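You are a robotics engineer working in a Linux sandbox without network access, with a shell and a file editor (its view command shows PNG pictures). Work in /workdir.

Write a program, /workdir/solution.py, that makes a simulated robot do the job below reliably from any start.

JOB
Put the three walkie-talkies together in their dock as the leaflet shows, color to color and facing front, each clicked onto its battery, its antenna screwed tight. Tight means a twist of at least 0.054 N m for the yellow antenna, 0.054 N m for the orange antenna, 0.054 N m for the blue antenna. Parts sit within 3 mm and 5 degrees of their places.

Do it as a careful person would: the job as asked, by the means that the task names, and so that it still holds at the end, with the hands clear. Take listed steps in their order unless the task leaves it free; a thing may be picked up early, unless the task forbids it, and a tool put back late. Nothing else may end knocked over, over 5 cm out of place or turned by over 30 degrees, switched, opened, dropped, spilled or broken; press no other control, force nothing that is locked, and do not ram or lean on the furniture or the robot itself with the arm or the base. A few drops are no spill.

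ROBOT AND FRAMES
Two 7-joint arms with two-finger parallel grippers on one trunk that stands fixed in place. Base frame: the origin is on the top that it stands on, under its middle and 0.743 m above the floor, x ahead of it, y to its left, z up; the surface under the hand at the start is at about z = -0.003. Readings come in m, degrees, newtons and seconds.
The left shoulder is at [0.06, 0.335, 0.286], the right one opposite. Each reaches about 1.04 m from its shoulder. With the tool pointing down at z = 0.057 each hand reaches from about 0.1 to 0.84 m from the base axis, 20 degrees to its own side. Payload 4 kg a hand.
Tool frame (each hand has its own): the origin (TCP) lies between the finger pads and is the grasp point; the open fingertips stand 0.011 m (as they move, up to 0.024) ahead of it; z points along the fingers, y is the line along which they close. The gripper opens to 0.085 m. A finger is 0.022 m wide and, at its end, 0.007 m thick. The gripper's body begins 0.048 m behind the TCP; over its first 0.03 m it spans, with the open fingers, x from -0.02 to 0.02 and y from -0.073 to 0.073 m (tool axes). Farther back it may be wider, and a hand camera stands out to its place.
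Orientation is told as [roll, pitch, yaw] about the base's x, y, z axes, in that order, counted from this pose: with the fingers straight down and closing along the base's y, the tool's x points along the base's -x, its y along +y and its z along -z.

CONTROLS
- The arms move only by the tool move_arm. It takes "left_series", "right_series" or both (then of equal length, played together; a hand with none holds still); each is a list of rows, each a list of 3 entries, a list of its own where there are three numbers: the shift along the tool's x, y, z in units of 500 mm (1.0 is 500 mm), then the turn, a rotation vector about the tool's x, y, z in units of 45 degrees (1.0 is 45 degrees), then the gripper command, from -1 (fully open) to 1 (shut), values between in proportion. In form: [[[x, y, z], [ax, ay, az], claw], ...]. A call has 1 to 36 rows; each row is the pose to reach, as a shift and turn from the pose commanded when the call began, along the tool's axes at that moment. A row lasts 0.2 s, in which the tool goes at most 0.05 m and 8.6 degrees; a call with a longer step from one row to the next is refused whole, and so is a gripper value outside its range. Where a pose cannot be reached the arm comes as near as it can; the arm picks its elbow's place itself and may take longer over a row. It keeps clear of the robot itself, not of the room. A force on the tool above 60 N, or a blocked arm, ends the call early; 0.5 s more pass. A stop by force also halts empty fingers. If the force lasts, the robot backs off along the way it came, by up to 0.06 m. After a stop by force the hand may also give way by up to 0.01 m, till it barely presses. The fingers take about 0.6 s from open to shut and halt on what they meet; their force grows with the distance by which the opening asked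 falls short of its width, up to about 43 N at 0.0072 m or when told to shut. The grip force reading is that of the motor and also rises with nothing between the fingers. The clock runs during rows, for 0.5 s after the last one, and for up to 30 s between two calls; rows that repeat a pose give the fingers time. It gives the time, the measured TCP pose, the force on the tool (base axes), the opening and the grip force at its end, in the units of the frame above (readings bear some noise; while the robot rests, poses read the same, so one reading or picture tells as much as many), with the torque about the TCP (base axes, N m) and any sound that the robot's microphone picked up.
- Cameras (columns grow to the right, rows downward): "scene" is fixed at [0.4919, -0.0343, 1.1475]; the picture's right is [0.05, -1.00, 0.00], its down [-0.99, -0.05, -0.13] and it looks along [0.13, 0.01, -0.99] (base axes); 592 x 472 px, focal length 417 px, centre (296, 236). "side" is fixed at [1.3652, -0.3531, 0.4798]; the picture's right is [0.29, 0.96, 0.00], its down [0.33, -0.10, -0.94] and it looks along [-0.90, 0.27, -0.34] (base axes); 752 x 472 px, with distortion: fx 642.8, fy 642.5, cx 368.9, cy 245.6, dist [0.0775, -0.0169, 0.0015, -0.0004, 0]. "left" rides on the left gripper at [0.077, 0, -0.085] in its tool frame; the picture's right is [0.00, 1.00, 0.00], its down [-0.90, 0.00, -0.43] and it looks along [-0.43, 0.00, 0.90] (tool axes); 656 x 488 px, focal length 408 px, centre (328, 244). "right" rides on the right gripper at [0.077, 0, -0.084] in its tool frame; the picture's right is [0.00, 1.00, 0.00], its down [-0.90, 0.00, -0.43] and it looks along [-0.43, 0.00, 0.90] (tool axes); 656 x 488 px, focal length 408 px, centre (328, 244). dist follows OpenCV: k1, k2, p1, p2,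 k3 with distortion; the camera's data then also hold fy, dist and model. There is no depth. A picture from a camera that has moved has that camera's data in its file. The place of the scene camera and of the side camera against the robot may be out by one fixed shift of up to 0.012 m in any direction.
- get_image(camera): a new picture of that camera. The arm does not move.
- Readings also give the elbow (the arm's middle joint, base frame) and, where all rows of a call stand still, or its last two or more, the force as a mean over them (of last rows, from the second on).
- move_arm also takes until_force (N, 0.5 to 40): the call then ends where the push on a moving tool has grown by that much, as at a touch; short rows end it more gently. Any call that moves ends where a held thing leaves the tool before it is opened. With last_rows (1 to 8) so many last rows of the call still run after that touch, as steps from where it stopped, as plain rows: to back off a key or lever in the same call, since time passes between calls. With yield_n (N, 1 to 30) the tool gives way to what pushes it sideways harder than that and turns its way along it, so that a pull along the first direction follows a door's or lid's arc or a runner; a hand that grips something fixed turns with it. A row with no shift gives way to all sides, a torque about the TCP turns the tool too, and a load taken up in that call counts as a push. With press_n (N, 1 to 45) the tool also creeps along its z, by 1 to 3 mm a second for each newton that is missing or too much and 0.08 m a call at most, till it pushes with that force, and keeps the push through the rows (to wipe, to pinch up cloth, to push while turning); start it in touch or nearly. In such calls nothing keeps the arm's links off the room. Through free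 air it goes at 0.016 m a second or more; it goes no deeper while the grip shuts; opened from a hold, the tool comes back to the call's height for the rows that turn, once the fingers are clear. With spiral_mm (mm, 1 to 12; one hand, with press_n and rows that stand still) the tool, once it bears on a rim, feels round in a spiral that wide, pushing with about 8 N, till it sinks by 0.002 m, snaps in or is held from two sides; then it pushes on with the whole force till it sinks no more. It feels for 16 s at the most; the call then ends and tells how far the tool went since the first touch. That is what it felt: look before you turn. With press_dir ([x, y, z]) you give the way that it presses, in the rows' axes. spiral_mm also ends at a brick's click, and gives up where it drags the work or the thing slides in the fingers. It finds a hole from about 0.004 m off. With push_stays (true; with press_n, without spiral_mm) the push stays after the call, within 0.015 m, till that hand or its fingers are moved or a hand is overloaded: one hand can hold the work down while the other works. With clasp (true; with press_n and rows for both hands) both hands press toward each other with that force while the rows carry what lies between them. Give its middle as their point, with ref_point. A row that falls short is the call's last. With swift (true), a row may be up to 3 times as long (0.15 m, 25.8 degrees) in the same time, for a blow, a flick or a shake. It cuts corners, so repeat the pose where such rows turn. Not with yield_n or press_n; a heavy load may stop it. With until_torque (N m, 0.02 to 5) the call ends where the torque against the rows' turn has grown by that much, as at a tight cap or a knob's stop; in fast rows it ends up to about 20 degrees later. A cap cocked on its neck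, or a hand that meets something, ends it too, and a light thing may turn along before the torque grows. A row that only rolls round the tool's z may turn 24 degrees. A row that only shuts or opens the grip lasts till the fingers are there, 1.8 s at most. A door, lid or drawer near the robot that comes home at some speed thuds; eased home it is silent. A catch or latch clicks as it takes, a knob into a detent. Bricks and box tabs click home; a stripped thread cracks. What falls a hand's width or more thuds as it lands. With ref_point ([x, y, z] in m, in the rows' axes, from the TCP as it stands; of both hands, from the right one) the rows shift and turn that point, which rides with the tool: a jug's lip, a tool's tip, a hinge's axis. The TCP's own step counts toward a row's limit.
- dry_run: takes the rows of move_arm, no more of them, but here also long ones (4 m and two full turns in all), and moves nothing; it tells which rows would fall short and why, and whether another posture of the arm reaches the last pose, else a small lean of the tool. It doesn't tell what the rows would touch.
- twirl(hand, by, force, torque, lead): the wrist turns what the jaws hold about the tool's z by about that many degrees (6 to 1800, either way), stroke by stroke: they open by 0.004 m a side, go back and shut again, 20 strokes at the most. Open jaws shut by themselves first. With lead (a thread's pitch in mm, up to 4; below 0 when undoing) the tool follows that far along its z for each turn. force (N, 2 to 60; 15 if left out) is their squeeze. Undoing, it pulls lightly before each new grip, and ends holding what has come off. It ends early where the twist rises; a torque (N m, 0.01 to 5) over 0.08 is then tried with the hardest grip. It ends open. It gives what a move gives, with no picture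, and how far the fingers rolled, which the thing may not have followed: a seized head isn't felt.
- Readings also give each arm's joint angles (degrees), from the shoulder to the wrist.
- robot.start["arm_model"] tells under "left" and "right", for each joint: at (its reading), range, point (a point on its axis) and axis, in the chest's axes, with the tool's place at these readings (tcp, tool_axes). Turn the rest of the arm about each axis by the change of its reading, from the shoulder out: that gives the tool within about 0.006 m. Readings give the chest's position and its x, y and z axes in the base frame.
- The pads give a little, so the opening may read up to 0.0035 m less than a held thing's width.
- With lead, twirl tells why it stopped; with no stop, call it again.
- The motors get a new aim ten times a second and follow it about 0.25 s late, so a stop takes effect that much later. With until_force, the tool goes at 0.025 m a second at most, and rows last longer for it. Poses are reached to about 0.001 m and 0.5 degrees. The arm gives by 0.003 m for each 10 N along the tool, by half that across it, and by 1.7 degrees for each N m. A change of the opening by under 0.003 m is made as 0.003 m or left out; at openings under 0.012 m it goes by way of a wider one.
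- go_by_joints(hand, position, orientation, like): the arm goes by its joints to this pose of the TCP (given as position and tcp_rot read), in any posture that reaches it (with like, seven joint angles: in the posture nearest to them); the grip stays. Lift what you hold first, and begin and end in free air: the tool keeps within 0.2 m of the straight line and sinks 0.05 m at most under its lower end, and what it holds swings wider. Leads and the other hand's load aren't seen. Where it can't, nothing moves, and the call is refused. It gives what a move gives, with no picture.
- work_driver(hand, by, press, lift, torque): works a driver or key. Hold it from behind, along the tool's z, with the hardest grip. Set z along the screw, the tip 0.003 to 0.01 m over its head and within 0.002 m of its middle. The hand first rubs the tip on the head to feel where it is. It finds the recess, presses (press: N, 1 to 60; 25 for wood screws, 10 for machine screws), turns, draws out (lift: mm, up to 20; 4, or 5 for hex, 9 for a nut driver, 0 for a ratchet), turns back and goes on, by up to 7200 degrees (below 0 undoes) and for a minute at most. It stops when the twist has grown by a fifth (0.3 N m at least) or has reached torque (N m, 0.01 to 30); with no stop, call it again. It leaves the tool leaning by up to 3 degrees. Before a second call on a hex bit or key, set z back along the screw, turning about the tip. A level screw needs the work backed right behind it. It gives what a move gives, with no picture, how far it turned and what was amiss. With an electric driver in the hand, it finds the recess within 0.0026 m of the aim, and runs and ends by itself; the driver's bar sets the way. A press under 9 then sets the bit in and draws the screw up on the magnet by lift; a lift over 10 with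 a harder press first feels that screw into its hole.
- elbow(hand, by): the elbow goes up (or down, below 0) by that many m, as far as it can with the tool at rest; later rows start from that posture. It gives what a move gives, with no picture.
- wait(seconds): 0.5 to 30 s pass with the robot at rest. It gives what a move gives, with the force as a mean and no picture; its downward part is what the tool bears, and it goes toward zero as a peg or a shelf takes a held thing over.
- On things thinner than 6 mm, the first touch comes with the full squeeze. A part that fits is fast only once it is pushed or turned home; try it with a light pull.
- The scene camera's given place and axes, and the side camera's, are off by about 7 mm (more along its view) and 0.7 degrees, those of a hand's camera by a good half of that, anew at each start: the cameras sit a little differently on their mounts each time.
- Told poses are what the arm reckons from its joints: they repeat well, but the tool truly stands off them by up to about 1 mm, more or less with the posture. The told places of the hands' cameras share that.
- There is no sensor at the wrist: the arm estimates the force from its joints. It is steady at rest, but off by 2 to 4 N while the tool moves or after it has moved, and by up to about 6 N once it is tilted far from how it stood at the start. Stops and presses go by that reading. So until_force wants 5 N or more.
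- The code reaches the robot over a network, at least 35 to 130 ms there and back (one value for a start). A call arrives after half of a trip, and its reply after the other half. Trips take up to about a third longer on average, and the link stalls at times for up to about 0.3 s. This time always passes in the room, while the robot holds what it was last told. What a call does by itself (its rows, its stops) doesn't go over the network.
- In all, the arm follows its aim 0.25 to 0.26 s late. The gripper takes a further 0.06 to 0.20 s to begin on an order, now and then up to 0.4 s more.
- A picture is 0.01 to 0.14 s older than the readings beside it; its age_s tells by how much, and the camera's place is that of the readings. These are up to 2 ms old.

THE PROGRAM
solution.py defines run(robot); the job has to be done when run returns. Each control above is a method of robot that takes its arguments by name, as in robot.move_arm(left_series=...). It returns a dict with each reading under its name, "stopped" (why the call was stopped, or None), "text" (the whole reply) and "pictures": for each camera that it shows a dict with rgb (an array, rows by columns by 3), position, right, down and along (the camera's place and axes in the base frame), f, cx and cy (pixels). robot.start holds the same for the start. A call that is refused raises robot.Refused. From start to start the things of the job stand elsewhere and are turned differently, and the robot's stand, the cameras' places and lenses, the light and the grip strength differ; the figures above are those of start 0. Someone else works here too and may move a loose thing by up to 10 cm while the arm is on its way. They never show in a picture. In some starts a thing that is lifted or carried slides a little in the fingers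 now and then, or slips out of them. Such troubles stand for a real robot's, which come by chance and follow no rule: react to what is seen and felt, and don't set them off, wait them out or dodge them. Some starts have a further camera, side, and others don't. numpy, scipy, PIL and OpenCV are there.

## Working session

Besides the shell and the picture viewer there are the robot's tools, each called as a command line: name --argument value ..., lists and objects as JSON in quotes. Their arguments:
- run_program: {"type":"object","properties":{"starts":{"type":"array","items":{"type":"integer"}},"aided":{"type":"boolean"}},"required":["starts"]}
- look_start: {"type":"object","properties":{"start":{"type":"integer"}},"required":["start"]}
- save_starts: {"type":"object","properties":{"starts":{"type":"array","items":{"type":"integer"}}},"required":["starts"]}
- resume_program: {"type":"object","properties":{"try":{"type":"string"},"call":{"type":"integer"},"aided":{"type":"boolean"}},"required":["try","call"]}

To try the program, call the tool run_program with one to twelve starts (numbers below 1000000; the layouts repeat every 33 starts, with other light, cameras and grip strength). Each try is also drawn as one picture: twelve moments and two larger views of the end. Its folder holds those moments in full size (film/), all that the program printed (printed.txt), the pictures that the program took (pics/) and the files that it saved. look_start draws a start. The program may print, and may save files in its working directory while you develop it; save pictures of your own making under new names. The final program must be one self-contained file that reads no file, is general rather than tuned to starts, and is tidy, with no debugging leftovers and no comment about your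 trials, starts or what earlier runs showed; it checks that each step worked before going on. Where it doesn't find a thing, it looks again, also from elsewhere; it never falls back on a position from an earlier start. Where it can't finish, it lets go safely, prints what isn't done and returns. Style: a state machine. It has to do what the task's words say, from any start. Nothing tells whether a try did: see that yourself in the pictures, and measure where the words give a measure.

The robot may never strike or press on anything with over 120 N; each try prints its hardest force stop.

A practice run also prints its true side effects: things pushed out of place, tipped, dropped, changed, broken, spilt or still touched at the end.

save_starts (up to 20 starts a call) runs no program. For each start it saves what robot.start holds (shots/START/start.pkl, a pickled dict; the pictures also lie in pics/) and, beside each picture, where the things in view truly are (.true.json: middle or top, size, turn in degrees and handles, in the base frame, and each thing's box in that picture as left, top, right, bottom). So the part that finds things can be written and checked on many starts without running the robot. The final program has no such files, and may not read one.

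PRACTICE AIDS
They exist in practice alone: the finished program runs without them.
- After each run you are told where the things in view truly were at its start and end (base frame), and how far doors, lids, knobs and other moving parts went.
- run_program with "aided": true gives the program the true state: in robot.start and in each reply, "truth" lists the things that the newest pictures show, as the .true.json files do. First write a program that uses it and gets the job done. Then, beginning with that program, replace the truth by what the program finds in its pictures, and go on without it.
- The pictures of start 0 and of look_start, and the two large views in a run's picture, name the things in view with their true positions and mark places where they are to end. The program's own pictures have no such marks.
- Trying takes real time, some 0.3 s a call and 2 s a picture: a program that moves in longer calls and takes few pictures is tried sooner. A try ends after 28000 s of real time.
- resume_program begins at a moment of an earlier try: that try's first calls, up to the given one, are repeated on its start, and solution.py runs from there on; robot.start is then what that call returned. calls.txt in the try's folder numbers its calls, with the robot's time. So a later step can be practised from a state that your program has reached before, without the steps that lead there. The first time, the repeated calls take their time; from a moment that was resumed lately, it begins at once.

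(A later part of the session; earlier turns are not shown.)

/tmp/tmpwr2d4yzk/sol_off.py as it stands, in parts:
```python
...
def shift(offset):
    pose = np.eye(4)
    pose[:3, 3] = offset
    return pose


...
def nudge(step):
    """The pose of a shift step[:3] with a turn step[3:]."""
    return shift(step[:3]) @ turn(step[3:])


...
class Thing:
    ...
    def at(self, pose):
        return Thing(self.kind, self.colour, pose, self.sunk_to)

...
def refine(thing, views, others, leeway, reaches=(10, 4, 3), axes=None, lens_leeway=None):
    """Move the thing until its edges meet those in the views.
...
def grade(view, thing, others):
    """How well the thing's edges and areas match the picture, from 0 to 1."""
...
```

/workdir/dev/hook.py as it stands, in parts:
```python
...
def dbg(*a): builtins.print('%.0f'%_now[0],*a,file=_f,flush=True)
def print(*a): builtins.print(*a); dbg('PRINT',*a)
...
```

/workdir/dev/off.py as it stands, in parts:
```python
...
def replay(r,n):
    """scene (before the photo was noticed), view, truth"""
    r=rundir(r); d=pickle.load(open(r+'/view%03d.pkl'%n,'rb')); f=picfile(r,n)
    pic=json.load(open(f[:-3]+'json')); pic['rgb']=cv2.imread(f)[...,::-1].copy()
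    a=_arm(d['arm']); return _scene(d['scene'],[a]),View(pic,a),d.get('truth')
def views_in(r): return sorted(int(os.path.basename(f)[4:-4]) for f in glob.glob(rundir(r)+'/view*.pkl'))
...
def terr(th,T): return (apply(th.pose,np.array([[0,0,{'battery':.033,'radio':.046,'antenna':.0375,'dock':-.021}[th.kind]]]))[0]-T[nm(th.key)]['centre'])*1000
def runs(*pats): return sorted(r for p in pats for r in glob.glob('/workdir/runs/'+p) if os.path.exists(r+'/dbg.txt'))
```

run_program --starts '[181,182,183,184,187,188,193,194,195,198,199,200]' --aided true

```text
start 181: the program ran to its end; ended at 1047 s after 618 calls; force stops 0; side effects: none; picture: runs/026_start181/film.png
truly, at the start (base frame, m): yellow battery middle [0.678, -0.255, 0.028], turned 109.0 degrees; orange battery middle [0.587, -0.283, 0.028], turned 123.0 degrees; blue battery middle [0.728, -0.19, 0.028], turned 123.0 degrees; yellow walkie-talkie middle [0.243, 0.1, 0.041], turned 133.0 degrees; yellow antenna middle [0.773, -0.256, 0.032], turned 123.0 degrees; orange walkie-talkie middle [0.264, 0.202, 0.041], turned 133.0 degrees; orange antenna middle [0.702, -0.303, 0.032], turned 123.0 degrees; blue walkie-talkie middle [0.367, 0.217, 0.041], turned 133.0 degrees; blue antenna middle [0.631, -0.35, 0.032], turned 123.0 degrees; walkie-talkie leaflet middle [0.388, -0.491, 0.123], turned 130.0 degrees; walkie-talkie dock middle [0.411, -0.061, 0.012], turned 131.0 degrees; battery tray middle [0.677, -0.266, -0.001], turned 123.0 degrees; walkie-talkie tray middle [0.285, 0.18, -0.003], turned 133.0 degrees
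truly, at the end (base frame, m): yellow battery middle [0.469, -0.128, 0.038], turned 132.0 degrees; orange battery middle [0.411, -0.062, 0.038], turned 130.0 degrees; blue battery middle [0.353, 0.005, 0.038], turned 131.0 degrees; yellow walkie-talkie middle [0.192, -0.121, 0.018], turned -10.0 degrees; yellow antenna middle [0.773, -0.256, 0.032], turned 123.0 degrees; orange walkie-talkie middle [0.411, -0.062, 0.109], turned 130.0 degrees; orange antenna middle [0.421, -0.073, 0.182], turned -120.0 degrees; blue walkie-talkie middle [0.353, 0.005, 0.109], turned 131.0 degrees; blue antenna middle [0.363, -0.007, 0.182], turned -26.0 degrees; walkie-talkie leaflet middle [0.388, -0.491, 0.123], turned 130.0 degrees
DROP blue battery
insert: the blue battery slipped out of the grasp
DROP yellow radio
insert: the yellow radio slipped out of the grasp
DROP orange radio
insert: the orange radio slipped out of the grasp
DROP blue radio
insert: the blue radio slipped out of the grasp
pick: the yellow radio is not where it was
examine: can't tell the front of the yellow radio from its back
pick: the yellow radio is not where it was
pick: the yellow radio is not where it was
pick: the yellow radio is not where it was
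examine: can't tell the front of the yellow radio from its back
pick: the yellow radio is not where it was
pick: the yellow radio is not where it was
pick: the yellow radio is not where it was
The blue antenna holds a twist of 0.21 N m.
The orange antenna holds a twist of 0.19 N m.
Not done: yellow radio, yellow antenna.
sim 1047 real 1424 cpu 139

start 182: the program ran to its end; ended at 692 s after 376 calls; force stops 0; side effects: none; picture: runs/026_start182/film.png
truly, at the start (base frame, m): yellow battery middle [0.68, -0.208, 0.036], turned 85.0 degrees; orange battery middle [0.611, -0.247, 0.036], turned 139.0 degrees; blue battery middle [0.749, -0.127, 0.036], turned -4.0 degrees; yellow walkie-talkie middle [0.19, 0.157, 0.019], turned -83.0 degrees; yellow antenna middle [0.784, -0.172, 0.041], turned 139.0 degrees; orange walkie-talkie middle [0.246, 0.235, 0.049], turned 122.0 degrees; orange antenna middle [0.727, -0.236, 0.041], turned 139.0 degrees; blue walkie-talkie middle [0.35, 0.23, 0.049], turned 122.0 degrees; blue antenna middle [0.671, -0.3, 0.041], turned 139.0 degrees; walkie-talkie leaflet middle [0.434, -0.446, 0.132], turned 135.0 degrees; walkie-talkie dock middle [0.446, -0.039, 0.02], turned 135.0 degrees; battery tray middle [0.694, -0.206, 0.007], turned 139.0 degrees; walkie-talkie tray middle [0.262, 0.21, 0.005], turned 122.0 degrees
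truly, at the end (base frame, m): yellow battery middle [0.68, -0.208, 0.036], turned 85.0 degrees; orange battery middle [0.61, -0.246, 0.036], turned 139.0 degrees; blue battery middle [0.383, 0.021, 0.046], turned 135.0 degrees; yellow walkie-talkie middle [0.19, 0.158, 0.019], turned -82.0 degrees; yellow antenna middle [0.784, -0.172, 0.041], turned 139.0 degrees; orange walkie-talkie middle [0.246, 0.236, 0.049], turned 122.0 degrees; orange antenna middle [0.727, -0.236, 0.041], turned 139.0 degrees; blue walkie-talkie middle [0.411, -0.197, 0.015], turned 29.0 degrees; blue antenna middle [0.671, -0.3, 0.041], turned 139.0 degrees; walkie-talkie leaflet middle [0.434, -0.446, 0.132], turned 135.0 degrees
pick: the orange battery is not where it was
pick: the fingers met something on their way to the orange battery
pick: the yellow battery is not where it was
pick: the yellow battery is not where it was
pick: the yellow battery is not where it was
pick: the yellow battery is not where it was
pick: the yellow battery is not where it was
pick: the yellow battery is not where it was
pick: the yellow battery is not where it was
pick: the yellow battery is not where it was
pick: the yellow battery is not where it was
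pick: the yellow battery is not where it was
pick: the orange battery is not where it was
pick: the orange battery is not where it was
pick: the orange battery is not where it was
pick: the fingers met something on their way to the orange battery
pick: the blue battery is not where it was
pick: the blue battery is not where it was
pick: the blue battery is not where it was
pick: the blue battery is not where it was
pick: the blue battery is not where it was
DROP blue battery
insert: the blue battery slipped out of the grasp
pick: the orange battery is not where it was
pick: the fingers met something on their way to the orange battery
pick: the orange battery is not where it was
pick: the orange battery is not where it was
pick: the blue battery is not where it was
pick: the blue radio is not where it was
pick: the fingers met something on their way to the blue radio
pick: the blue radio is not where it was
pick: the fingers met something on their way to the blue radio
pick: the blue radio is not where it was
DROP blue radio
insert: the blue radio slipped out of the grasp
pick: the blue radio is not where it was
The blue radio does not get into its seat; it is set down and taken anew.
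Not done: yellow battery, orange battery, yellow radio, orange radio, blue radio, yellow antenna, orange antenna, blue antenna.
sim 692 real 1006 cpu 176

start 183: the program ran to its end; ended at 852 s after 502 calls; force stops 0; side effects: none; picture: runs/026_start183/film.png
truly, at the start (base frame, m): yellow battery middle [0.695, -0.206, 0.034], turned 10.0 degrees; orange battery middle [0.607, -0.264, 0.034], turned 136.0 degrees; blue battery middle [0.724, -0.141, 0.034], turned 136.0 degrees; yellow walkie-talkie middle [0.195, 0.067, 0.047], turned 148.0 degrees; yellow antenna middle [0.782, -0.196, 0.039], turned 136.0 degrees; orange walkie-talkie middle [0.19, 0.17, 0.047], turned 148.0 degrees; orange antenna middle [0.723, -0.257, 0.039], turned 136.0 degrees; blue walkie-talkie middle [0.286, 0.21, 0.047], turned 148.0 degrees; blue antenna middle [0.665, -0.319, 0.039], turned 136.0 degrees; walkie-talkie leaflet middle [0.436, -0.441, 0.13], turned 124.0 degrees; walkie-talkie dock middle [0.406, -0.073, 0.018], turned 140.0 degrees; walkie-talkie tray middle [0.215, 0.154, 0.003], turned 148.0 degrees; battery tray middle [0.691, -0.226, 0.005], turned 136.0 degrees
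truly, at the end (base frame, m): yellow battery middle [0.469, -0.126, 0.053], turned 140.0 degrees; orange battery middle [0.406, -0.073, 0.044], turned 139.0 degrees; blue battery middle [0.338, -0.017, 0.044], turned 139.0 degrees; yellow walkie-talkie middle [0.195, 0.067, 0.047], turned 148.0 degrees; yellow antenna middle [0.782, -0.196, 0.039], turned 136.0 degrees; orange walkie-talkie middle [0.406, -0.073, 0.115], turned 139.0 degrees; orange antenna middle [0.417, -0.083, 0.189], turned -124.0 degrees; blue walkie-talkie middle [0.338, -0.017, 0.115], turned 139.0 degrees; blue antenna middle [0.349, -0.026, 0.189], turned -105.0 degrees; walkie-talkie leaflet middle [0.435, -0.443, 0.13], turned 125.0 degrees
DROP orange battery
The orange battery does not get into its seat; it is set down and taken anew.
set_down: the orange battery slipped out of the grasp
DROP yellow battery
insert: the yellow battery slipped out of the grasp
DROP blue battery
insert: the blue battery slipped out of the grasp
pick: the yellow battery is not where it was
pick: the yellow battery is not where it was
pick: the yellow battery is not where it was
pick: the yellow battery is not where it was
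plan: no hand can get at the yellow battery
plan: no hand can get at the yellow battery
pick: the orange radio is not where it was
DROP orange radio
insert: the orange radio slipped out of the grasp
search: the dock is not where it was
DROP blue radio
insert: the blue radio slipped out of the grasp
The blue antenna holds a twist of 0.10 N m.
The orange antenna holds a twist of 0.12 N m.
Not done: yellow battery, yellow radio, yellow antenna.
sim 852 real 1214 cpu 111

start 184: the program ran to its end; ended at 922 s after 528 calls; force stops 0; side effects: none; picture: runs/026_start184/film.png
truly, at the start (base frame, m): yellow battery middle [0.57, -0.131, 0.033], turned 82.0 degrees; orange battery middle [0.486, -0.118, 0.033], turned 82.0 degrees; blue battery middle [0.651, -0.161, 0.033], turned 139.0 degrees; yellow walkie-talkie middle [0.463, 0.423, 0.016], turned 18.0 degrees; yellow antenna middle [0.642, -0.222, 0.037], turned 82.0 degrees; orange walkie-talkie middle [0.575, 0.47, 0.016], turned -177.0 degrees; orange antenna middle [0.558, -0.21, 0.037], turned 82.0 degrees; blue walkie-talkie middle [0.643, 0.458, 0.046], turned 102.0 degrees; blue antenna middle [0.474, -0.198, 0.037], turned 82.0 degrees; walkie-talkie dock middle [0.51, 0.12, 0.017], turned 85.0 degrees; walkie-talkie leaflet middle [0.278, -0.227, 0.128], turned 90.0 degrees; battery tray middle [0.564, -0.165, 0.004], turned 82.0 degrees
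truly, at the end (base frame, m): yellow battery middle [0.502, 0.029, 0.051], turned 85.0 degrees; orange battery middle [0.51, 0.12, 0.043], turned 84.0 degrees; blue battery middle [0.517, 0.207, 0.043], turned 84.0 degrees; yellow walkie-talkie middle [0.463, 0.423, 0.016], turned 18.0 degrees; yellow antenna middle [0.642, -0.222, 0.037], turned 82.0 degrees; orange walkie-talkie middle [0.51, 0.12, 0.114], turned 84.0 degrees; orange antenna middle [0.508, 0.105, 0.188], turned 133.0 degrees; blue walkie-talkie middle [0.517, 0.207, 0.114], turned 84.0 degrees; blue antenna middle [0.515, 0.192, 0.188], turned 135.0 degrees
DROP yellow battery
insert: the yellow battery slipped out of the grasp
DROP blue battery
insert: the blue battery slipped out of the grasp
pick: the yellow battery is not where it was
The yellow battery is nowhere to be seen.
DROP orange radio
insert: the orange radio slipped out of the grasp
The blue antenna holds a twist of 0.19 N m.
The orange antenna holds a twist of 0.12 N m.
pick: the yellow battery is not where it was
The yellow battery is nowhere to be seen.
Not done: yellow battery, yellow radio, yellow antenna.
sim 922 real 1271 cpu 107

start 187: the program ran to its end; ended at 1390 s after 859 calls; force stops 0; side effects: none; picture: runs/026_start187/film.png
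truly, at the start (base frame, m): yellow battery middle [0.67, -0.14, 0.036], turned -41.0 degrees; orange battery middle [0.601, -0.221, 0.036], turned 130.0 degrees; blue battery middle [0.731, -0.11, 0.036], turned 130.0 degrees; yellow walkie-talkie middle [0.202, 0.129, 0.049], turned 149.0 degrees; yellow antenna middle [0.783, -0.171, 0.041], turned 130.0 degrees; orange walkie-talkie middle [0.194, 0.233, 0.049], turned 149.0 degrees; orange antenna middle [0.718, -0.226, 0.041], turned 130.0 degrees; blue walkie-talkie middle [0.286, 0.3, 0.019], turned 58.0 degrees; blue antenna middle [0.653, -0.282, 0.041], turned 130.0 degrees; walkie-talkie leaflet middle [0.498, -0.445, 0.132], turned 123.0 degrees; walkie-talkie dock middle [0.421, -0.046, 0.02], turned 138.0 degrees; walkie-talkie tray middle [0.22, 0.218, 0.005], turned 149.0 degrees; battery tray middle [0.689, -0.192, 0.007], turned 130.0 degrees
truly, at the end (base frame, m): yellow battery middle [0.487, -0.104, 0.046], turned 139.0 degrees; orange battery middle [0.422, -0.046, 0.046], turned 137.0 degrees; blue battery middle [0.358, 0.011, 0.054], turned 138.0 degrees; yellow walkie-talkie middle [0.22, -0.169, 0.015], turned 130.0 degrees; yellow antenna middle [0.783, -0.171, 0.041], turned 131.0 degrees; orange walkie-talkie middle [0.422, -0.046, 0.117], turned 137.0 degrees; orange antenna middle [0.433, -0.056, 0.191], turned 148.0 degrees; blue walkie-talkie middle [0.461, 0.081, 0.045], turned -150.0 degrees; blue antenna middle [0.653, -0.282, 0.041], turned 131.0 degrees
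DROP orange battery
insert: the orange battery slipped out of the grasp
DROP blue battery
insert: the blue battery slipped out of the grasp
examine: can't tell the front of the blue battery from its back
check: the blue battery is not in its seat
DROP yellow radio
insert: the yellow radio slipped out of the grasp
DROP blue radio
insert: the blue radio slipped out of the grasp
The blue radio does not get into its seat; it is set down and taken anew.
The blue radio does not get into its seat; it is set down and taken anew.
The blue radio does not get into its seat; it is set down and taken anew.
plan: no hand can get at the yellow radio
plan: no hand can get at the yellow radio
plan: no hand can get at the yellow radio
plan: no hand can get at the orange antenna
The orange antenna holds a twist of 0.17 N m.
inspect: not in place: blue battery
check: the blue battery is not in its seat
examine: can't tell the front of the blue battery from its back
inspect: not in place: blue battery
check: the blue battery is not in its seat
examine: can't tell the front of the blue battery from its back
examine: can't tell the front of the blue battery from its back
pick: the blue battery is not where it was
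The blue battery is nowhere to be seen.
Not done: blue battery, yellow radio, blue radio, yellow antenna, blue antenna.
sim 1390 real 1814 cpu 197

start 188: the program ran to its end; ended at 841 s after 507 calls; force stops 0; side effects: none; picture: runs/026_start188/film.png
truly, at the start (base frame, m): yellow battery middle [0.602, -0.181, 0.036], turned 137.0 degrees; orange battery middle [0.545, -0.244, 0.036], turned 137.0 degrees; blue battery middle [0.637, -0.121, 0.036], turned 89.0 degrees; yellow walkie-talkie middle [0.234, 0.066, 0.049], turned 147.0 degrees; yellow antenna middle [0.719, -0.173, 0.041], turned 137.0 degrees; orange walkie-talkie middle [0.229, 0.17, 0.049], turned 147.0 degrees; orange antenna middle [0.661, -0.236, 0.041], turned 137.0 degrees; blue walkie-talkie middle [0.32, 0.195, 0.019], turned 138.0 degrees; blue antenna middle [0.603, -0.298, 0.041], turned 137.0 degrees; walkie-talkie leaflet middle [0.321, -0.463, 0.132], turned 140.0 degrees; walkie-talkie dock middle [0.416, -0.08, 0.02], turned 136.0 degrees; walkie-talkie tray middle [0.254, 0.153, 0.005], turned 147.0 degrees; battery tray middle [0.628, -0.205, 0.007], turned 137.0 degrees
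truly, at the end (base frame, m): yellow battery middle [0.488, -0.134, 0.056], turned 136.0 degrees; orange battery middle [0.5, 0.004, 0.032], turned 60.0 degrees; blue battery middle [0.353, -0.018, 0.046], turned 136.0 degrees; yellow walkie-talkie middle [0.233, 0.067, 0.049], turned 148.0 degrees; yellow antenna middle [0.719, -0.173, 0.041], turned 137.0 degrees; orange walkie-talkie middle [0.228, 0.17, 0.049], turned 148.0 degrees; orange antenna middle [0.661, -0.236, 0.041], turned 137.0 degrees; blue walkie-talkie middle [0.353, -0.018, 0.117], turned 136.0 degrees; blue antenna middle [0.438, -0.088, 0.043], turned -104.0 degrees; walkie-talkie leaflet middle [0.321, -0.463, 0.132], turned 140.0 degrees
DROP blue battery
insert: the blue battery slipped out of the grasp
DROP yellow battery
insert: the yellow battery slipped out of the grasp
DROP orange battery
insert: the orange battery slipped out of the grasp
pick: the dock is not where it was
pick: the yellow battery is not where it was
pick: the yellow battery is not where it was
pick: the yellow battery is not where it was
pick: the yellow battery is not where it was
pick: the yellow battery is not where it was
pick: the yellow battery is not where it was
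pick: the yellow battery is not where it was
pick: the yellow battery is not where it was
insert: the dock is not where it was
insert: the dock is not where it was
insert: the dock is not where it was
insert: the dock is not where it was
insert: the dock is not where it was
insert: the dock is not where it was
insert: the dock is not where it was
insert: the dock is not where it was
DROP blue radio
insert: the blue radio slipped out of the grasp
DROP blue antenna
insert: the blue antenna slipped out of the grasp
pick: the blue antenna is not where it was
plan: no hand can get at the blue antenna
plan: no hand can get at the blue antenna
Not done: yellow battery, orange battery, yellow radio, orange radio, yellow antenna, orange antenna, blue antenna.
sim 841 real 1208 cpu 113

start 193: the program ran to its end; ended at 740 s after 403 calls; force stops 0; side effects: wt radio2 on the floor; picture: runs/026_start193/film.png
truly, at the start (base frame, m): yellow battery middle [0.666, -0.16, 0.031], turned 129.0 degrees; orange battery middle [0.592, -0.199, 0.031], turned 46.0 degrees; blue battery middle [0.733, -0.106, 0.031], turned 129.0 degrees; yellow walkie-talkie middle [0.222, 0.187, 0.044], turned 129.0 degrees; yellow antenna middle [0.783, -0.168, 0.035], turned 129.0 degrees; orange walkie-talkie middle [0.25, 0.288, 0.044], turned 129.0 degrees; orange antenna middle [0.717, -0.222, 0.035], turned 129.0 degrees; blue walkie-talkie middle [0.354, 0.295, 0.044], turned 129.0 degrees; blue antenna middle [0.651, -0.275, 0.035], turned 129.0 degrees; walkie-talkie dock middle [0.434, 0.004, 0.015], turned 132.0 degrees; walkie-talkie leaflet middle [0.507, -0.414, 0.126], turned 135.0 degrees; walkie-talkie tray middle [0.269, 0.265, 0.0], turned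 129.0 degrees
truly, at the end (base frame, m): yellow battery middle [0.439, -0.01, 0.041], turned 121.0 degrees; orange battery middle [0.423, 0.077, 0.052], turned 110.0 degrees; blue battery middle [0.345, 0.138, 0.041], turned 122.0 degrees; yellow walkie-talkie middle [0.439, -0.01, 0.112], turned 121.0 degrees; yellow antenna middle [0.447, -0.023, 0.186], turned -139.0 degrees; orange walkie-talkie middle [0.25, 0.288, 0.044], turned 129.0 degrees; orange antenna middle [0.717, -0.222, 0.035], turned 129.0 degrees; blue walkie-talkie middle [-0.017, 0.847, -0.73], turned 44.0 degrees; blue antenna middle [0.651, -0.275, 0.035], turned 129.0 degrees
DROP orange battery
insert: the orange battery slipped out of the grasp
DROP yellow battery
insert: the yellow battery slipped out of the grasp
DROP blue battery
insert: the blue battery slipped out of the grasp
search: the dock is not where it was
plan: no hand can get at the orange battery
pick: the orange battery is not where it was
plan: no hand can get at the orange battery
DROP blue radio
insert: the blue radio slipped out of the grasp
The blue radio is nowhere to be seen.
The yellow antenna holds a twist of 0.22 N m.
Not done: orange battery, orange radio, blue radio, orange antenna, blue antenna.
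sim 740 real 968 cpu 66

start 194: the program ran to its end; ended at 701 s after 420 calls; force stops 0; side effects: none; picture: runs/026_start194/film.png
truly, at the start (base frame, m): yellow battery middle [0.563, -0.057, 0.029], turned 88.0 degrees; orange battery middle [0.478, -0.054, 0.029], turned 88.0 degrees; blue battery middle [0.648, -0.059, 0.029], turned 88.0 degrees; yellow walkie-talkie middle [0.415, 0.481, 0.042], turned 92.0 degrees; yellow antenna middle [0.646, -0.139, 0.033], turned 88.0 degrees; orange walkie-talkie middle [0.482, 0.537, 0.012], turned -60.0 degrees; orange antenna middle [0.561, -0.137, 0.033], turned 88.0 degrees; blue walkie-talkie middle [0.584, 0.489, 0.042], turned 92.0 degrees; blue antenna middle [0.476, -0.134, 0.033], turned 88.0 degrees; walkie-talkie dock middle [0.465, 0.219, 0.013], turned 94.0 degrees; battery tray middle [0.562, -0.092, 0.0], turned 88.0 degrees; walkie-talkie leaflet middle [0.225, -0.06, 0.125], turned 98.0 degrees
truly, at the end (base frame, m): yellow battery middle [0.471, 0.132, 0.039], turned 93.0 degrees; orange battery middle [0.465, 0.219, 0.039], turned 93.0 degrees; blue battery middle [0.288, 0.23, 0.008], turned 94.0 degrees; yellow walkie-talkie middle [0.471, 0.132, 0.11], turned 93.0 degrees; yellow antenna middle [0.472, 0.117, 0.184], turned -159.0 degrees; orange walkie-talkie middle [0.465, 0.219, 0.11], turned 93.0 degrees; orange antenna middle [0.465, 0.204, 0.184], turned 141.0 degrees; blue walkie-talkie middle [0.584, 0.489, 0.042], turned 92.0 degrees; blue antenna middle [0.476, -0.134, 0.033], turned 88.0 degrees
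DROP orange battery
The orange battery does not get into its seat; it is set down and taken anew.
DROP blue battery
insert: the blue battery slipped out of the grasp
plan: no hand can get at the blue battery
plan: no hand can get at the blue battery
plan: no hand can get at the blue battery
DROP orange radio
insert: the orange radio slipped out of the grasp
The yellow antenna holds a twist of 0.16 N m.
The orange antenna holds a twist of 0.18 N m.
Not done: blue battery, blue radio, blue antenna.
sim 701 real 1018 cpu 64

start 195: the program ran to its end; ended at 809 s after 478 calls; force stops 0; side effects: none; picture: runs/026_start195/film.png
truly, at the start (base frame, m): yellow battery middle [0.552, -0.04, 0.03], turned -174.0 degrees; orange battery middle [0.475, -0.023, 0.03], turned 89.0 degrees; blue battery middle [0.645, -0.025, 0.03], turned 89.0 degrees; yellow walkie-talkie middle [0.49, 0.515, 0.013], turned 126.0 degrees; yellow antenna middle [0.644, -0.105, 0.035], turned 89.0 degrees; orange walkie-talkie middle [0.579, 0.532, 0.013], turned 19.0 degrees; orange antenna middle [0.559, -0.104, 0.035], turned 89.0 degrees; blue walkie-talkie middle [0.646, 0.508, 0.043], turned 94.0 degrees; blue antenna middle [0.474, -0.103, 0.035], turned 89.0 degrees; walkie-talkie leaflet middle [0.275, -0.046, 0.126], turned 82.0 degrees; walkie-talkie dock middle [0.49, 0.203, 0.014], turned 90.0 degrees; battery tray middle [0.56, -0.059, 0.001], turned 89.0 degrees
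truly, at the end (base frame, m): yellow battery middle [0.49, 0.115, 0.04], turned 89.0 degrees; orange battery middle [0.491, 0.203, 0.04], turned 89.0 degrees; blue battery middle [0.491, 0.291, 0.04], turned 89.0 degrees; yellow walkie-talkie middle [0.49, 0.115, 0.111], turned 89.0 degrees; yellow antenna middle [0.49, 0.1, 0.185], turned -152.0 degrees; orange walkie-talkie middle [0.491, 0.203, 0.111], turned 89.0 degrees; orange antenna middle [0.49, 0.188, 0.185], turned 137.0 degrees; blue walkie-talkie middle [0.491, 0.291, 0.111], turned 88.0 degrees; blue antenna middle [0.49, 0.276, 0.185], turned 148.0 degrees
DROP blue battery
insert: the blue battery slipped out of the grasp
pick: the orange radio is not where it was
pick: the orange radio is not where it was
DROP orange radio
insert: the orange radio slipped out of the grasp
plan: no hand can get at the orange radio
The blue antenna holds a twist of 0.24 N m.
The orange antenna holds a twist of 0.19 N m.
The yellow antenna holds a twist of 0.20 N m.
All three walkie-talkies are assembled.
sim 809 real 1145 cpu 61

start 198: the program ran to its end; ended at 144 s after 110 calls; force stops 0; side effects: none; picture: runs/026_start198/film.png
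truly, at the start (base frame, m): yellow battery middle [0.6, -0.092, 0.034], turned 133.0 degrees; orange battery middle [0.537, -0.149, 0.034], turned 133.0 degrees; blue battery middle [0.673, -0.061, 0.034], turned -50.0 degrees; yellow walkie-talkie middle [0.199, 0.109, 0.017], turned -125.0 degrees; yellow antenna middle [0.716, -0.093, 0.038], turned 133.0 degrees; orange walkie-talkie middle [0.201, 0.208, 0.017], turned 60.0 degrees; orange antenna middle [0.654, -0.15, 0.038], turned 133.0 degrees; blue walkie-talkie middle [0.287, 0.266, 0.047], turned 146.0 degrees; blue antenna middle [0.591, -0.208, 0.038], turned 133.0 degrees; walkie-talkie leaflet middle [0.471, -0.409, 0.129], turned 128.0 degrees; walkie-talkie dock middle [0.402, 0.023, 0.018], turned 136.0 degrees; walkie-talkie tray middle [0.214, 0.213, 0.003], turned 146.0 degrees; battery tray middle [0.623, -0.117, 0.005], turned 133.0 degrees
truly, at the end (base frame, m): yellow battery middle [0.6, -0.092, 0.034], turned 133.0 degrees; orange battery middle [0.474, -0.029, 0.053], turned 136.0 degrees; blue battery middle [0.673, -0.061, 0.034], turned -50.0 degrees; yellow walkie-talkie middle [0.199, 0.109, 0.017], turned -125.0 degrees; yellow antenna middle [0.716, -0.093, 0.038], turned 133.0 degrees; orange walkie-talkie middle [0.201, 0.208, 0.017], turned 60.0 degrees; orange antenna middle [0.654, -0.15, 0.038], turned 133.0 degrees; blue walkie-talkie middle [0.287, 0.266, 0.047], turned 146.0 degrees; blue antenna middle [0.591, -0.208, 0.038], turned 133.0 degrees
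DROP orange battery
insert: the orange battery slipped out of the grasp
search: the dock is not where it was
The dock was not found.
Not done: yellow battery, orange battery, blue battery, yellow radio, orange radio, blue radio, yellow antenna, orange antenna, blue antenna.
sim 144 real 181 cpu 13

start 199: the program ran to its end; ended at 836 s after 499 calls; force stops 0; side effects: none; picture: runs/026_start199/film.png
truly, at the start (base frame, m): yellow battery middle [0.591, -0.18, 0.037], turned 139.0 degrees; orange battery middle [0.531, -0.225, 0.037], turned 86.0 degrees; blue battery middle [0.646, -0.115, 0.037], turned 139.0 degrees; yellow walkie-talkie middle [0.217, 0.136, 0.05], turned 128.0 degrees; yellow antenna middle [0.707, -0.167, 0.041], turned 139.0 degrees; orange walkie-talkie middle [0.247, 0.213, 0.02], turned 139.0 degrees; orange antenna middle [0.652, -0.232, 0.041], turned 139.0 degrees; blue walkie-talkie middle [0.35, 0.241, 0.05], turned 128.0 degrees; blue antenna middle [0.596, -0.297, 0.041], turned 139.0 degrees; walkie-talkie leaflet middle [0.355, -0.5, 0.132], turned 141.0 degrees; walkie-talkie dock middle [0.397, -0.055, 0.021], turned 131.0 degrees; battery tray middle [0.618, -0.203, 0.008], turned 139.0 degrees; walkie-talkie tray middle [0.265, 0.212, 0.006], turned 128.0 degrees
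truly, at the end (base frame, m): yellow battery middle [0.455, -0.121, 0.047], turned 130.0 degrees; orange battery middle [0.397, -0.055, 0.047], turned 130.0 degrees; blue battery middle [0.339, 0.011, 0.047], turned 130.0 degrees; yellow walkie-talkie middle [0.455, -0.121, 0.118], turned 130.0 degrees; yellow antenna middle [0.465, -0.132, 0.192], turned -121.0 degrees; orange walkie-talkie middle [0.397, -0.055, 0.118], turned 130.0 degrees; orange antenna middle [0.407, -0.066, 0.192], turned -110.0 degrees; blue walkie-talkie middle [0.339, 0.011, 0.118], turned 130.0 degrees; blue antenna middle [0.348, 0.0, 0.192], turned -101.0 degrees; walkie-talkie leaflet middle [0.355, -0.5, 0.132], turned 141.0 degrees
DROP orange battery
insert: the orange battery slipped out of the grasp
DROP yellow battery
insert: the yellow battery slipped out of the grasp
DROP blue radio
insert: the blue radio slipped out of the grasp
The blue antenna holds a twist of 0.10 N m.
The orange antenna holds a twist of 0.13 N m.
The yellow antenna holds a twist of 0.17 N m.
All three walkie-talkies are assembled.
sim 836 real 1186 cpu 62

start 200: the program ran to its end; ended at 773 s after 454 calls; force stops 0; side effects: none; picture: runs/026_start200/film.png
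truly, at the start (base frame, m): yellow battery middle [0.567, -0.058, 0.028], turned 91.0 degrees; orange battery middle [0.482, -0.059, 0.028], turned 91.0 degrees; blue battery middle [0.665, -0.072, 0.028], turned -150.0 degrees; yellow walkie-talkie middle [0.475, 0.546, 0.011], turned 91.0 degrees; yellow antenna middle [0.654, -0.137, 0.033], turned 91.0 degrees; orange walkie-talkie middle [0.552, 0.56, 0.041], turned 76.0 degrees; orange antenna middle [0.569, -0.138, 0.033], turned 91.0 degrees; blue walkie-talkie middle [0.619, 0.48, 0.041], turned 76.0 degrees; blue antenna middle [0.484, -0.139, 0.033], turned 91.0 degrees; walkie-talkie dock middle [0.492, 0.195, 0.012], turned 89.0 degrees; battery tray middle [0.568, -0.093, -0.001], turned 91.0 degrees; walkie-talkie leaflet middle [0.23, -0.046, 0.124], turned 84.0 degrees
truly, at the end (base frame, m): yellow battery middle [0.491, 0.108, 0.038], turned 88.0 degrees; orange battery middle [0.493, 0.195, 0.038], turned 88.0 degrees; blue battery middle [0.494, 0.283, 0.038], turned 88.0 degrees; yellow walkie-talkie middle [0.491, 0.108, 0.109], turned 88.0 degrees; yellow antenna middle [0.491, 0.093, 0.183], turned -152.0 degrees; orange walkie-talkie middle [0.493, 0.195, 0.109], turned 88.0 degrees; orange antenna middle [0.492, 0.18, 0.183], turned -179.0 degrees; blue walkie-talkie middle [0.494, 0.283, 0.109], turned 88.0 degrees; blue antenna middle [0.493, 0.268, 0.183], turned 149.0 degrees
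DROP blue battery
insert: the blue battery slipped out of the grasp
DROP blue radio
insert: the blue radio slipped out of the grasp
The blue antenna holds a twist of 0.18 N m.
The orange antenna holds a twist of 0.24 N m.
The yellow antenna holds a twist of 0.20 N m.
All three walkie-talkies are assembled.
sim 773 real 1133 cpu 60
```

```bash
cd /workdir; grep -v "^[0-9]*    \. " runs/026_start182/dbg.txt | head -70 | cut -c1-200
```

```text
0 == CLEAR_VIEW
16 == FIND_DOCK
16  spot_dock 7 0.73 [420. -40.]
16  spot_dock 8 0.63 [155. 515.]
31  spot_dock 12 0.93 [430. -45.]
31  accept True ('0.92', 'err[-3.  -9.  -2.4] yaw 1 tilt 0/0')
31 == FIND_LEAFLET
36  leaflet 256 [ 497.5 -376.9   -3.4] 0.006275717090405919
36 == CALIBRATE
51  calib right 5 [-2.1  8.  -5.5 -0.3  0.9  0.1] [0.87, 0.93, 0.81, 0.5, 0.56] err[-5.3 -3.1  8.5] yaw 1 tilt 0/0
78  calib left 5 [ 1.1 -2.2  0.6  0.3 -0.   0.3] [0.92, 0.92, 0.96, 0.95, 0.93] err[ 0.4 -0.2  1. ] yaw 0 tilt 0/0
78 == SURVEY
82  pic 54 1.0s dock False sh 0.65 g 0.89 err[ 0.4 -0.2  1. ] yaw 0 tilt 0/0
82   NEW yellow radio g 0.94 m 63 err[0.5 1.1 0.5] yaw 0 tilt 90/90
82   NEW orange radio g 0.87 m 117 err[0.7 1.1 0.9] yaw 0 tilt 0/0
82   NEW blue radio g 0.88 m 135 err[0.6 0.7 1. ] yaw 0 tilt 0/0
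87  pic 57 0.6s dock True sh 1.01 g 0.97 err[ 0.8 -0.1  1. ] yaw 0 tilt 0/0
87   NEW orange battery g 0.90 m 96 err[ 2.  -0.8  0.7] yaw -0 tilt 0/0
103  pic 62 1.0s dock False sh 0.48 g 0.67 err[ 0.8 -0.1  1. ] yaw 0 tilt 0/0
103   NEW yellow battery g 0.91 m 36 err[8.6 1.8 1.6] yaw 0 tilt 0/0
103   NEW yellow antenna g 0.83 m 0 err[10.4  3.8  0.5] yaw 0 tilt 0/0
103   NEW orange antenna g 0.78 m 0 err[10.5  1.5  0.5] yaw 0 tilt 0/0
103   NEW blue battery g 0.78 m 226 err[9.  4.5 1.4] yaw 0 tilt 0/0
103   NEW blue antenna g 0.85 m 0 err[ 9.4 -0.5  0.5] yaw 0 tilt 0/0
103 == CHOOSE
103 == PLAN
103  plan 0.8s yellow battery ('0.52', 'right', (0, 0), False)
103  plan 0.8s orange battery ('0.32', 'right', (0, 0), False)
103  plan 0.8s blue battery ('1.35', 'right', (180, 15), False)
103 == PICK battery orange
110  pic 65 0.7s dock False sh 0.29 g 0.53 err[ 0.8 -0.1  1. ] yaw 0 tilt 0/0
110   exp orange battery g 0.92 m 113 err[1.  7.3 7.7] yaw 0 tilt 1/0
110   NEW yellow battery g 0.83 m 0 err[1.  9.5 5.7] yaw -0 tilt 0/0
110   NEW orange antenna g 0.88 m 0 err[ 4.  11.5  1. ] yaw 0 tilt 0/0
110   NEW blue antenna g 0.75 m 0 err[1.9 8.1 0.8] yaw 0 tilt 0/0
110 PRINT pick: the orange battery is not where it was
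110 == RECOVER battery orange
110 == CHOOSE battery orange
110 == PLAN battery orange
110  plan 0.8s yellow battery ('0.37', 'right', (0, 0), False)
110  plan 0.8s orange battery ('0.32', 'right', (0, 0), False)
110  plan 0.8s blue battery ('1.35', 'right', (180, 15), False)
110 == PICK battery orange
114  pic 68 0.3s dock False sh 0.35 g 0.55 err[ 0.8 -0.1  1. ] yaw 0 tilt 0/0
114   exp orange battery g 0.91 m 113 err[1.3 7.2 7.7] yaw 0 tilt 1/0
118 PRINT pick: the fingers met something on their way to the orange battery
118 == RECOVER battery orange
120 == CHOOSE battery orange
120 == PLAN battery orange
120  plan 0.8s yellow battery ('0.37', 'right', (0, 0), False)
120  plan 0.8s orange battery ('0.84', 'right', (180, 0), False)
120  plan 0.8s blue battery ('1.35', 'right', (180, 15), False)
120 == EXAMINE battery yellow
124  pic 74 0.8s dock False sh 0.57 g 0.50 err[ 0.8 -0.1  1. ] yaw 0 tilt 0/0
124   NEW orange antenna g 0.90 m 0 err[-2.   7.3  0.9] yaw 0 tilt 0/0
124   NEW blue battery g 0.85 m 446 err[-3.   9.2  5.7] yaw 0 tilt 0/0
124 == CHOOSE battery yellow
124 == PLAN battery yellow
124  plan 0.8s yellow battery ('0.36', 'right', (0, 0), False)
124  plan 0.8s orange battery ('0.84', 'right', (180, 0), False)
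124  plan 0.8s blue battery ('1.24', 'right', (180, 15), False)
124 == PICK battery yellow
131  pic 77 0.7s dock False sh 0.26 g 0.62 err[ 0.8 -0.1  1. ] yaw 0 tilt 0/0
131   NEW yellow battery g 0.88 m 0 err[7.  5.2 5. ] yaw -0 tilt 0/0
131   NEW orange antenna g 0.90 m 0 err[10.2  5.9  0.8] yaw 0 tilt 0/0
131 PRINT pick: the yellow battery is not where it was
131 == RECOVER battery yellow
131 == CHOOSE battery yellow
131 == PLAN battery yellow
131  plan 0.7s yellow battery ('0.40', 'right', (0, 0), False)
```

```bash
cd /workdir && grep -h " calib " runs/0{19,20,21,22,23,24,25,26}_*/dbg.txt | python3 -c "
import sys,re
L=[]
for l in sys.stdin:
    g=eval(re.findall(r'\[[^\]]*\]',l)[1]); L.append((min(g) if g else 0,l.strip()))
L.sort()
print(len(L))
for x in L[:14]: print(x[1][:170])
"
cat > /tmp/cal.py <<'E'
from off import *
import time,copy
def calviews(r):
    out={}
    txt=open(r+'/dbg.txt').read().split('== CALIBRATE')
    if len(txt)<2: return out
    seg=txt[1].split('== ')[0]
    calls=[int(l.split()[2]) for l in seg.splitlines() if '   . ' in l]
    for n in views_in(r):
        if calls[0]<n<=calls[-1]+1:
            s,v,T=replay(r,n); out.setdefault(v.arm.side,[]).append((s,v,T))
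    return out
LL=[0.003, 0.003, 0.004, 0.006, 0.006, 0.006]; DL=[0.01, 0.01, 0.01, 0, 0, 0.05]
def old(V,d): refine(d,V,[],DL,(24,12,6,3),lens_leeway=LL)
def inc(V,d):
    for n in range(len(V)): refine(d,V[:n+1],[],DL,(24,8,3),lens_leeway=LL)
rng=np.random.default_rng(0)
for r in runs(*sys.argv[1:]):
    for side,L in calviews(r).items():
        V=[v for _,v,_ in L]; a=V[0].arm
        for v in V: v.arm=a
        res=[]
        for k in range(3):
            off=np.r_[rng.normal(size=2)*.006,rng.normal()*.004]*(k>0); le=nudge(rng.normal(size=6)*LL*(k>0)*.7)
            for f in (old,inc):
                a.lens_error=le.copy(); d=L[0][0].dock.at(shift(off)@L[0][0].dock.pose); f(V,d); res.append(min(grade(v,d,[]) for v in V))
        print(r[-12:],side[0],np.array(res[::2]),np.array(res[1::2]),terr(d,L[0][2]).round(1) if L[0][2] else '',flush=True)
E
dev/py /tmp/cal.py '026_start18*' > /tmp/a.txt & dev/py /tmp/cal.py '026_start19*' > /tmp/b.txt; wait; cat /tmp/a.txt /tmp/b.txt
```

```text
178
51  calib right 5 [-2.1  8.  -5.5 -0.3  0.9  0.1] [0.87, 0.93, 0.81, 0.5, 0.56] err[-5.3 -3.1  8.5] yaw 1 tilt 0/0
108  calib left 1 [0. 0. 0. 0. 0. 0.] [0.73] err[ 0.3 -0.3  0.7] yaw 0 tilt 0/0
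78  calib left 5 [ 1.1  4.9 -7.6 -0.1  0.1 -0.3] [0.9, 0.78, 0.97, 0.88, 0.84] err[ 0.3 -0.3  1.1] yaw 0 tilt 0/0
88  calib right 5 [ 2.9  3.9 -0.4  0.   0.2  0.3] [0.81, 0.96, 0.92, 0.96, 0.88] err[ 0.3 -0.3  0.7] yaw 0 tilt 0/0
72  calib left 5 [-1.9  2.4  1.3 -0.3  0.3 -0.2] [0.85, 0.84, 0.96, 0.85, 0.83] err[0.1 0.1 0.3] yaw 0 tilt 0/0
75  calib left 5 [ 1.  -1.6 -8.1 -0.1  0.1 -0.1] [0.88, 0.87, 0.93, 0.86, 0.84]
48  calib right 5 [-1.3 -1.9 -2.1 -0.1  0.1  0.3] [0.96, 0.85, 0.96, 0.88, 0.93] err[-1.  -0.8 -0.1] yaw -0 tilt 0/0
84  calib left 5 [-4.6 -0.3 -6.9 -0.3  0.1 -0.3] [0.91, 0.87, 0.95, 0.88, 0.85] err[-1.6  0.9  0.2] yaw 1 tilt 0/0
46  calib right 5 [-1.7  5.5 -8.7 -0.1  0.3  0. ] [0.87, 0.86, 0.91, 0.88, 0.92]
79  calib left 4 [-0.7  2.   3.9  0.   0.3 -0.2] [0.93, 0.9, 0.91, 0.86] err[-0.9  0.8 -1.2] yaw 1 tilt 0/0
87  calib left 5 [ 2.1  1.2 -6.5 -0.3  0.1  0.2] [0.89, 0.86, 0.95, 0.9, 0.9] err[ 0.1  0.9 -0.2] yaw -0 tilt 0/0
110  calib left 5 [ 2.4  1.1 -5.7 -0.3 -0.1  0.4] [0.9, 0.87, 0.95, 0.89, 0.88] err[ 0.1  0.8 -0.9] yaw -0 tilt 0/0
47  calib right 5 [-3.7  5.1 10.7  0.6  0.5 -0.6] [0.96, 0.93, 0.96, 0.87, 0.95] err[ 1.  -0.6  1.2] yaw 0 tilt 0/0
48  calib right 5 [-6.3  0.7 -9.9 -0.2 -0.2  0.2] [0.95, 0.87, 0.93, 0.89, 0.93]
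026_start181 r [0.87 0.87 0.57] [0.87 0.87 0.87] [ 0.2 -0.6 -0.9]
026_start181 l [0.88 0.88 0.88] [0.88 0.88 0.88] [ 0.3 -0.4 -1.2]
026_start182 r [0.5  0.94 0.51] [0.94 0.94 0.94] [-0.2 -0.2 -0.2]
026_start182 l [0.92 0.92 0.92] [0.92 0.92 0.92] [ 0.4 -0.2  0.9]
026_start183 r [0.93 0.93 0.43] [0.93 0.93 0.93] [-0.1  1.2  1.4]
026_start183 l [0.92 0.92 0.92] [0.92 0.92 0.92] [-0.1  0.3 -0.8]
026_start184 r [0.91 0.91 0.91] [0.91 0.91 0.91] [-1.6 -0.3 -2.3]
026_start184 l [0.96 0.96 0.95] [0.95 0.95 0.95] [ 0.2 -0.8 -0.9]
026_start187 r [0.96 0.96 0.52] [0.96 0.96 0.96] [ 0.1  0.7 -0. ]
026_start187 l [0.92 0.92 0.92] [0.92 0.92 0.92] [-0.2  0.4  0.5]
026_start188 r [0.92 0.92 0.92] [0.92 0.92 0.92] [-0.6  0.4  0. ]
026_start188 l [0.9 0.9 0.9] [0.9 0.9 0.9] [-0.4  0.2  1.2]
026_start193 r [0.93 0.93 0.93] [0.93 0.93 0.93] [-0.2  0.5 -0.8]
026_start193 l [0.93 0.93 0.93] [0.93 0.93 0.93] [-0.4  0.5 -0.8]
026_start194 r [0.91 0.91 0.91] [0.91 0.91 0.91] [-0.9 -1.8  0.1]
026_start194 l [0.92 0.92 0.92] [0.92 0.92 0.92] [-0.5 -0.  -0.2]
026_start195 r [0.92 0.92 0.92] [0.92 0.92 0.92] [ 0.  -0.   0.4]
026_start195 l [0.94 0.94 0.94] [0.94 0.94 0.94] [ 0.3  0.1 -0.9]
026_start198 r [0.95 0.95 0.95] [0.95 0.95 0.95] [ 0.5 -0.3 -0.7]
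026_start198 l [0.83 0.83 0.83] [0.84 0.84 0.83] [0.1 0.1 0.3]
026_start199 r [0.93 0.93 0.93] [0.93 0.93 0.93] [-0.2  0.  -0.1]
026_start199 l [0.93 0.93 0.93] [0.93 0.93 0.93] [-0.3 -0.1  0.1]
```

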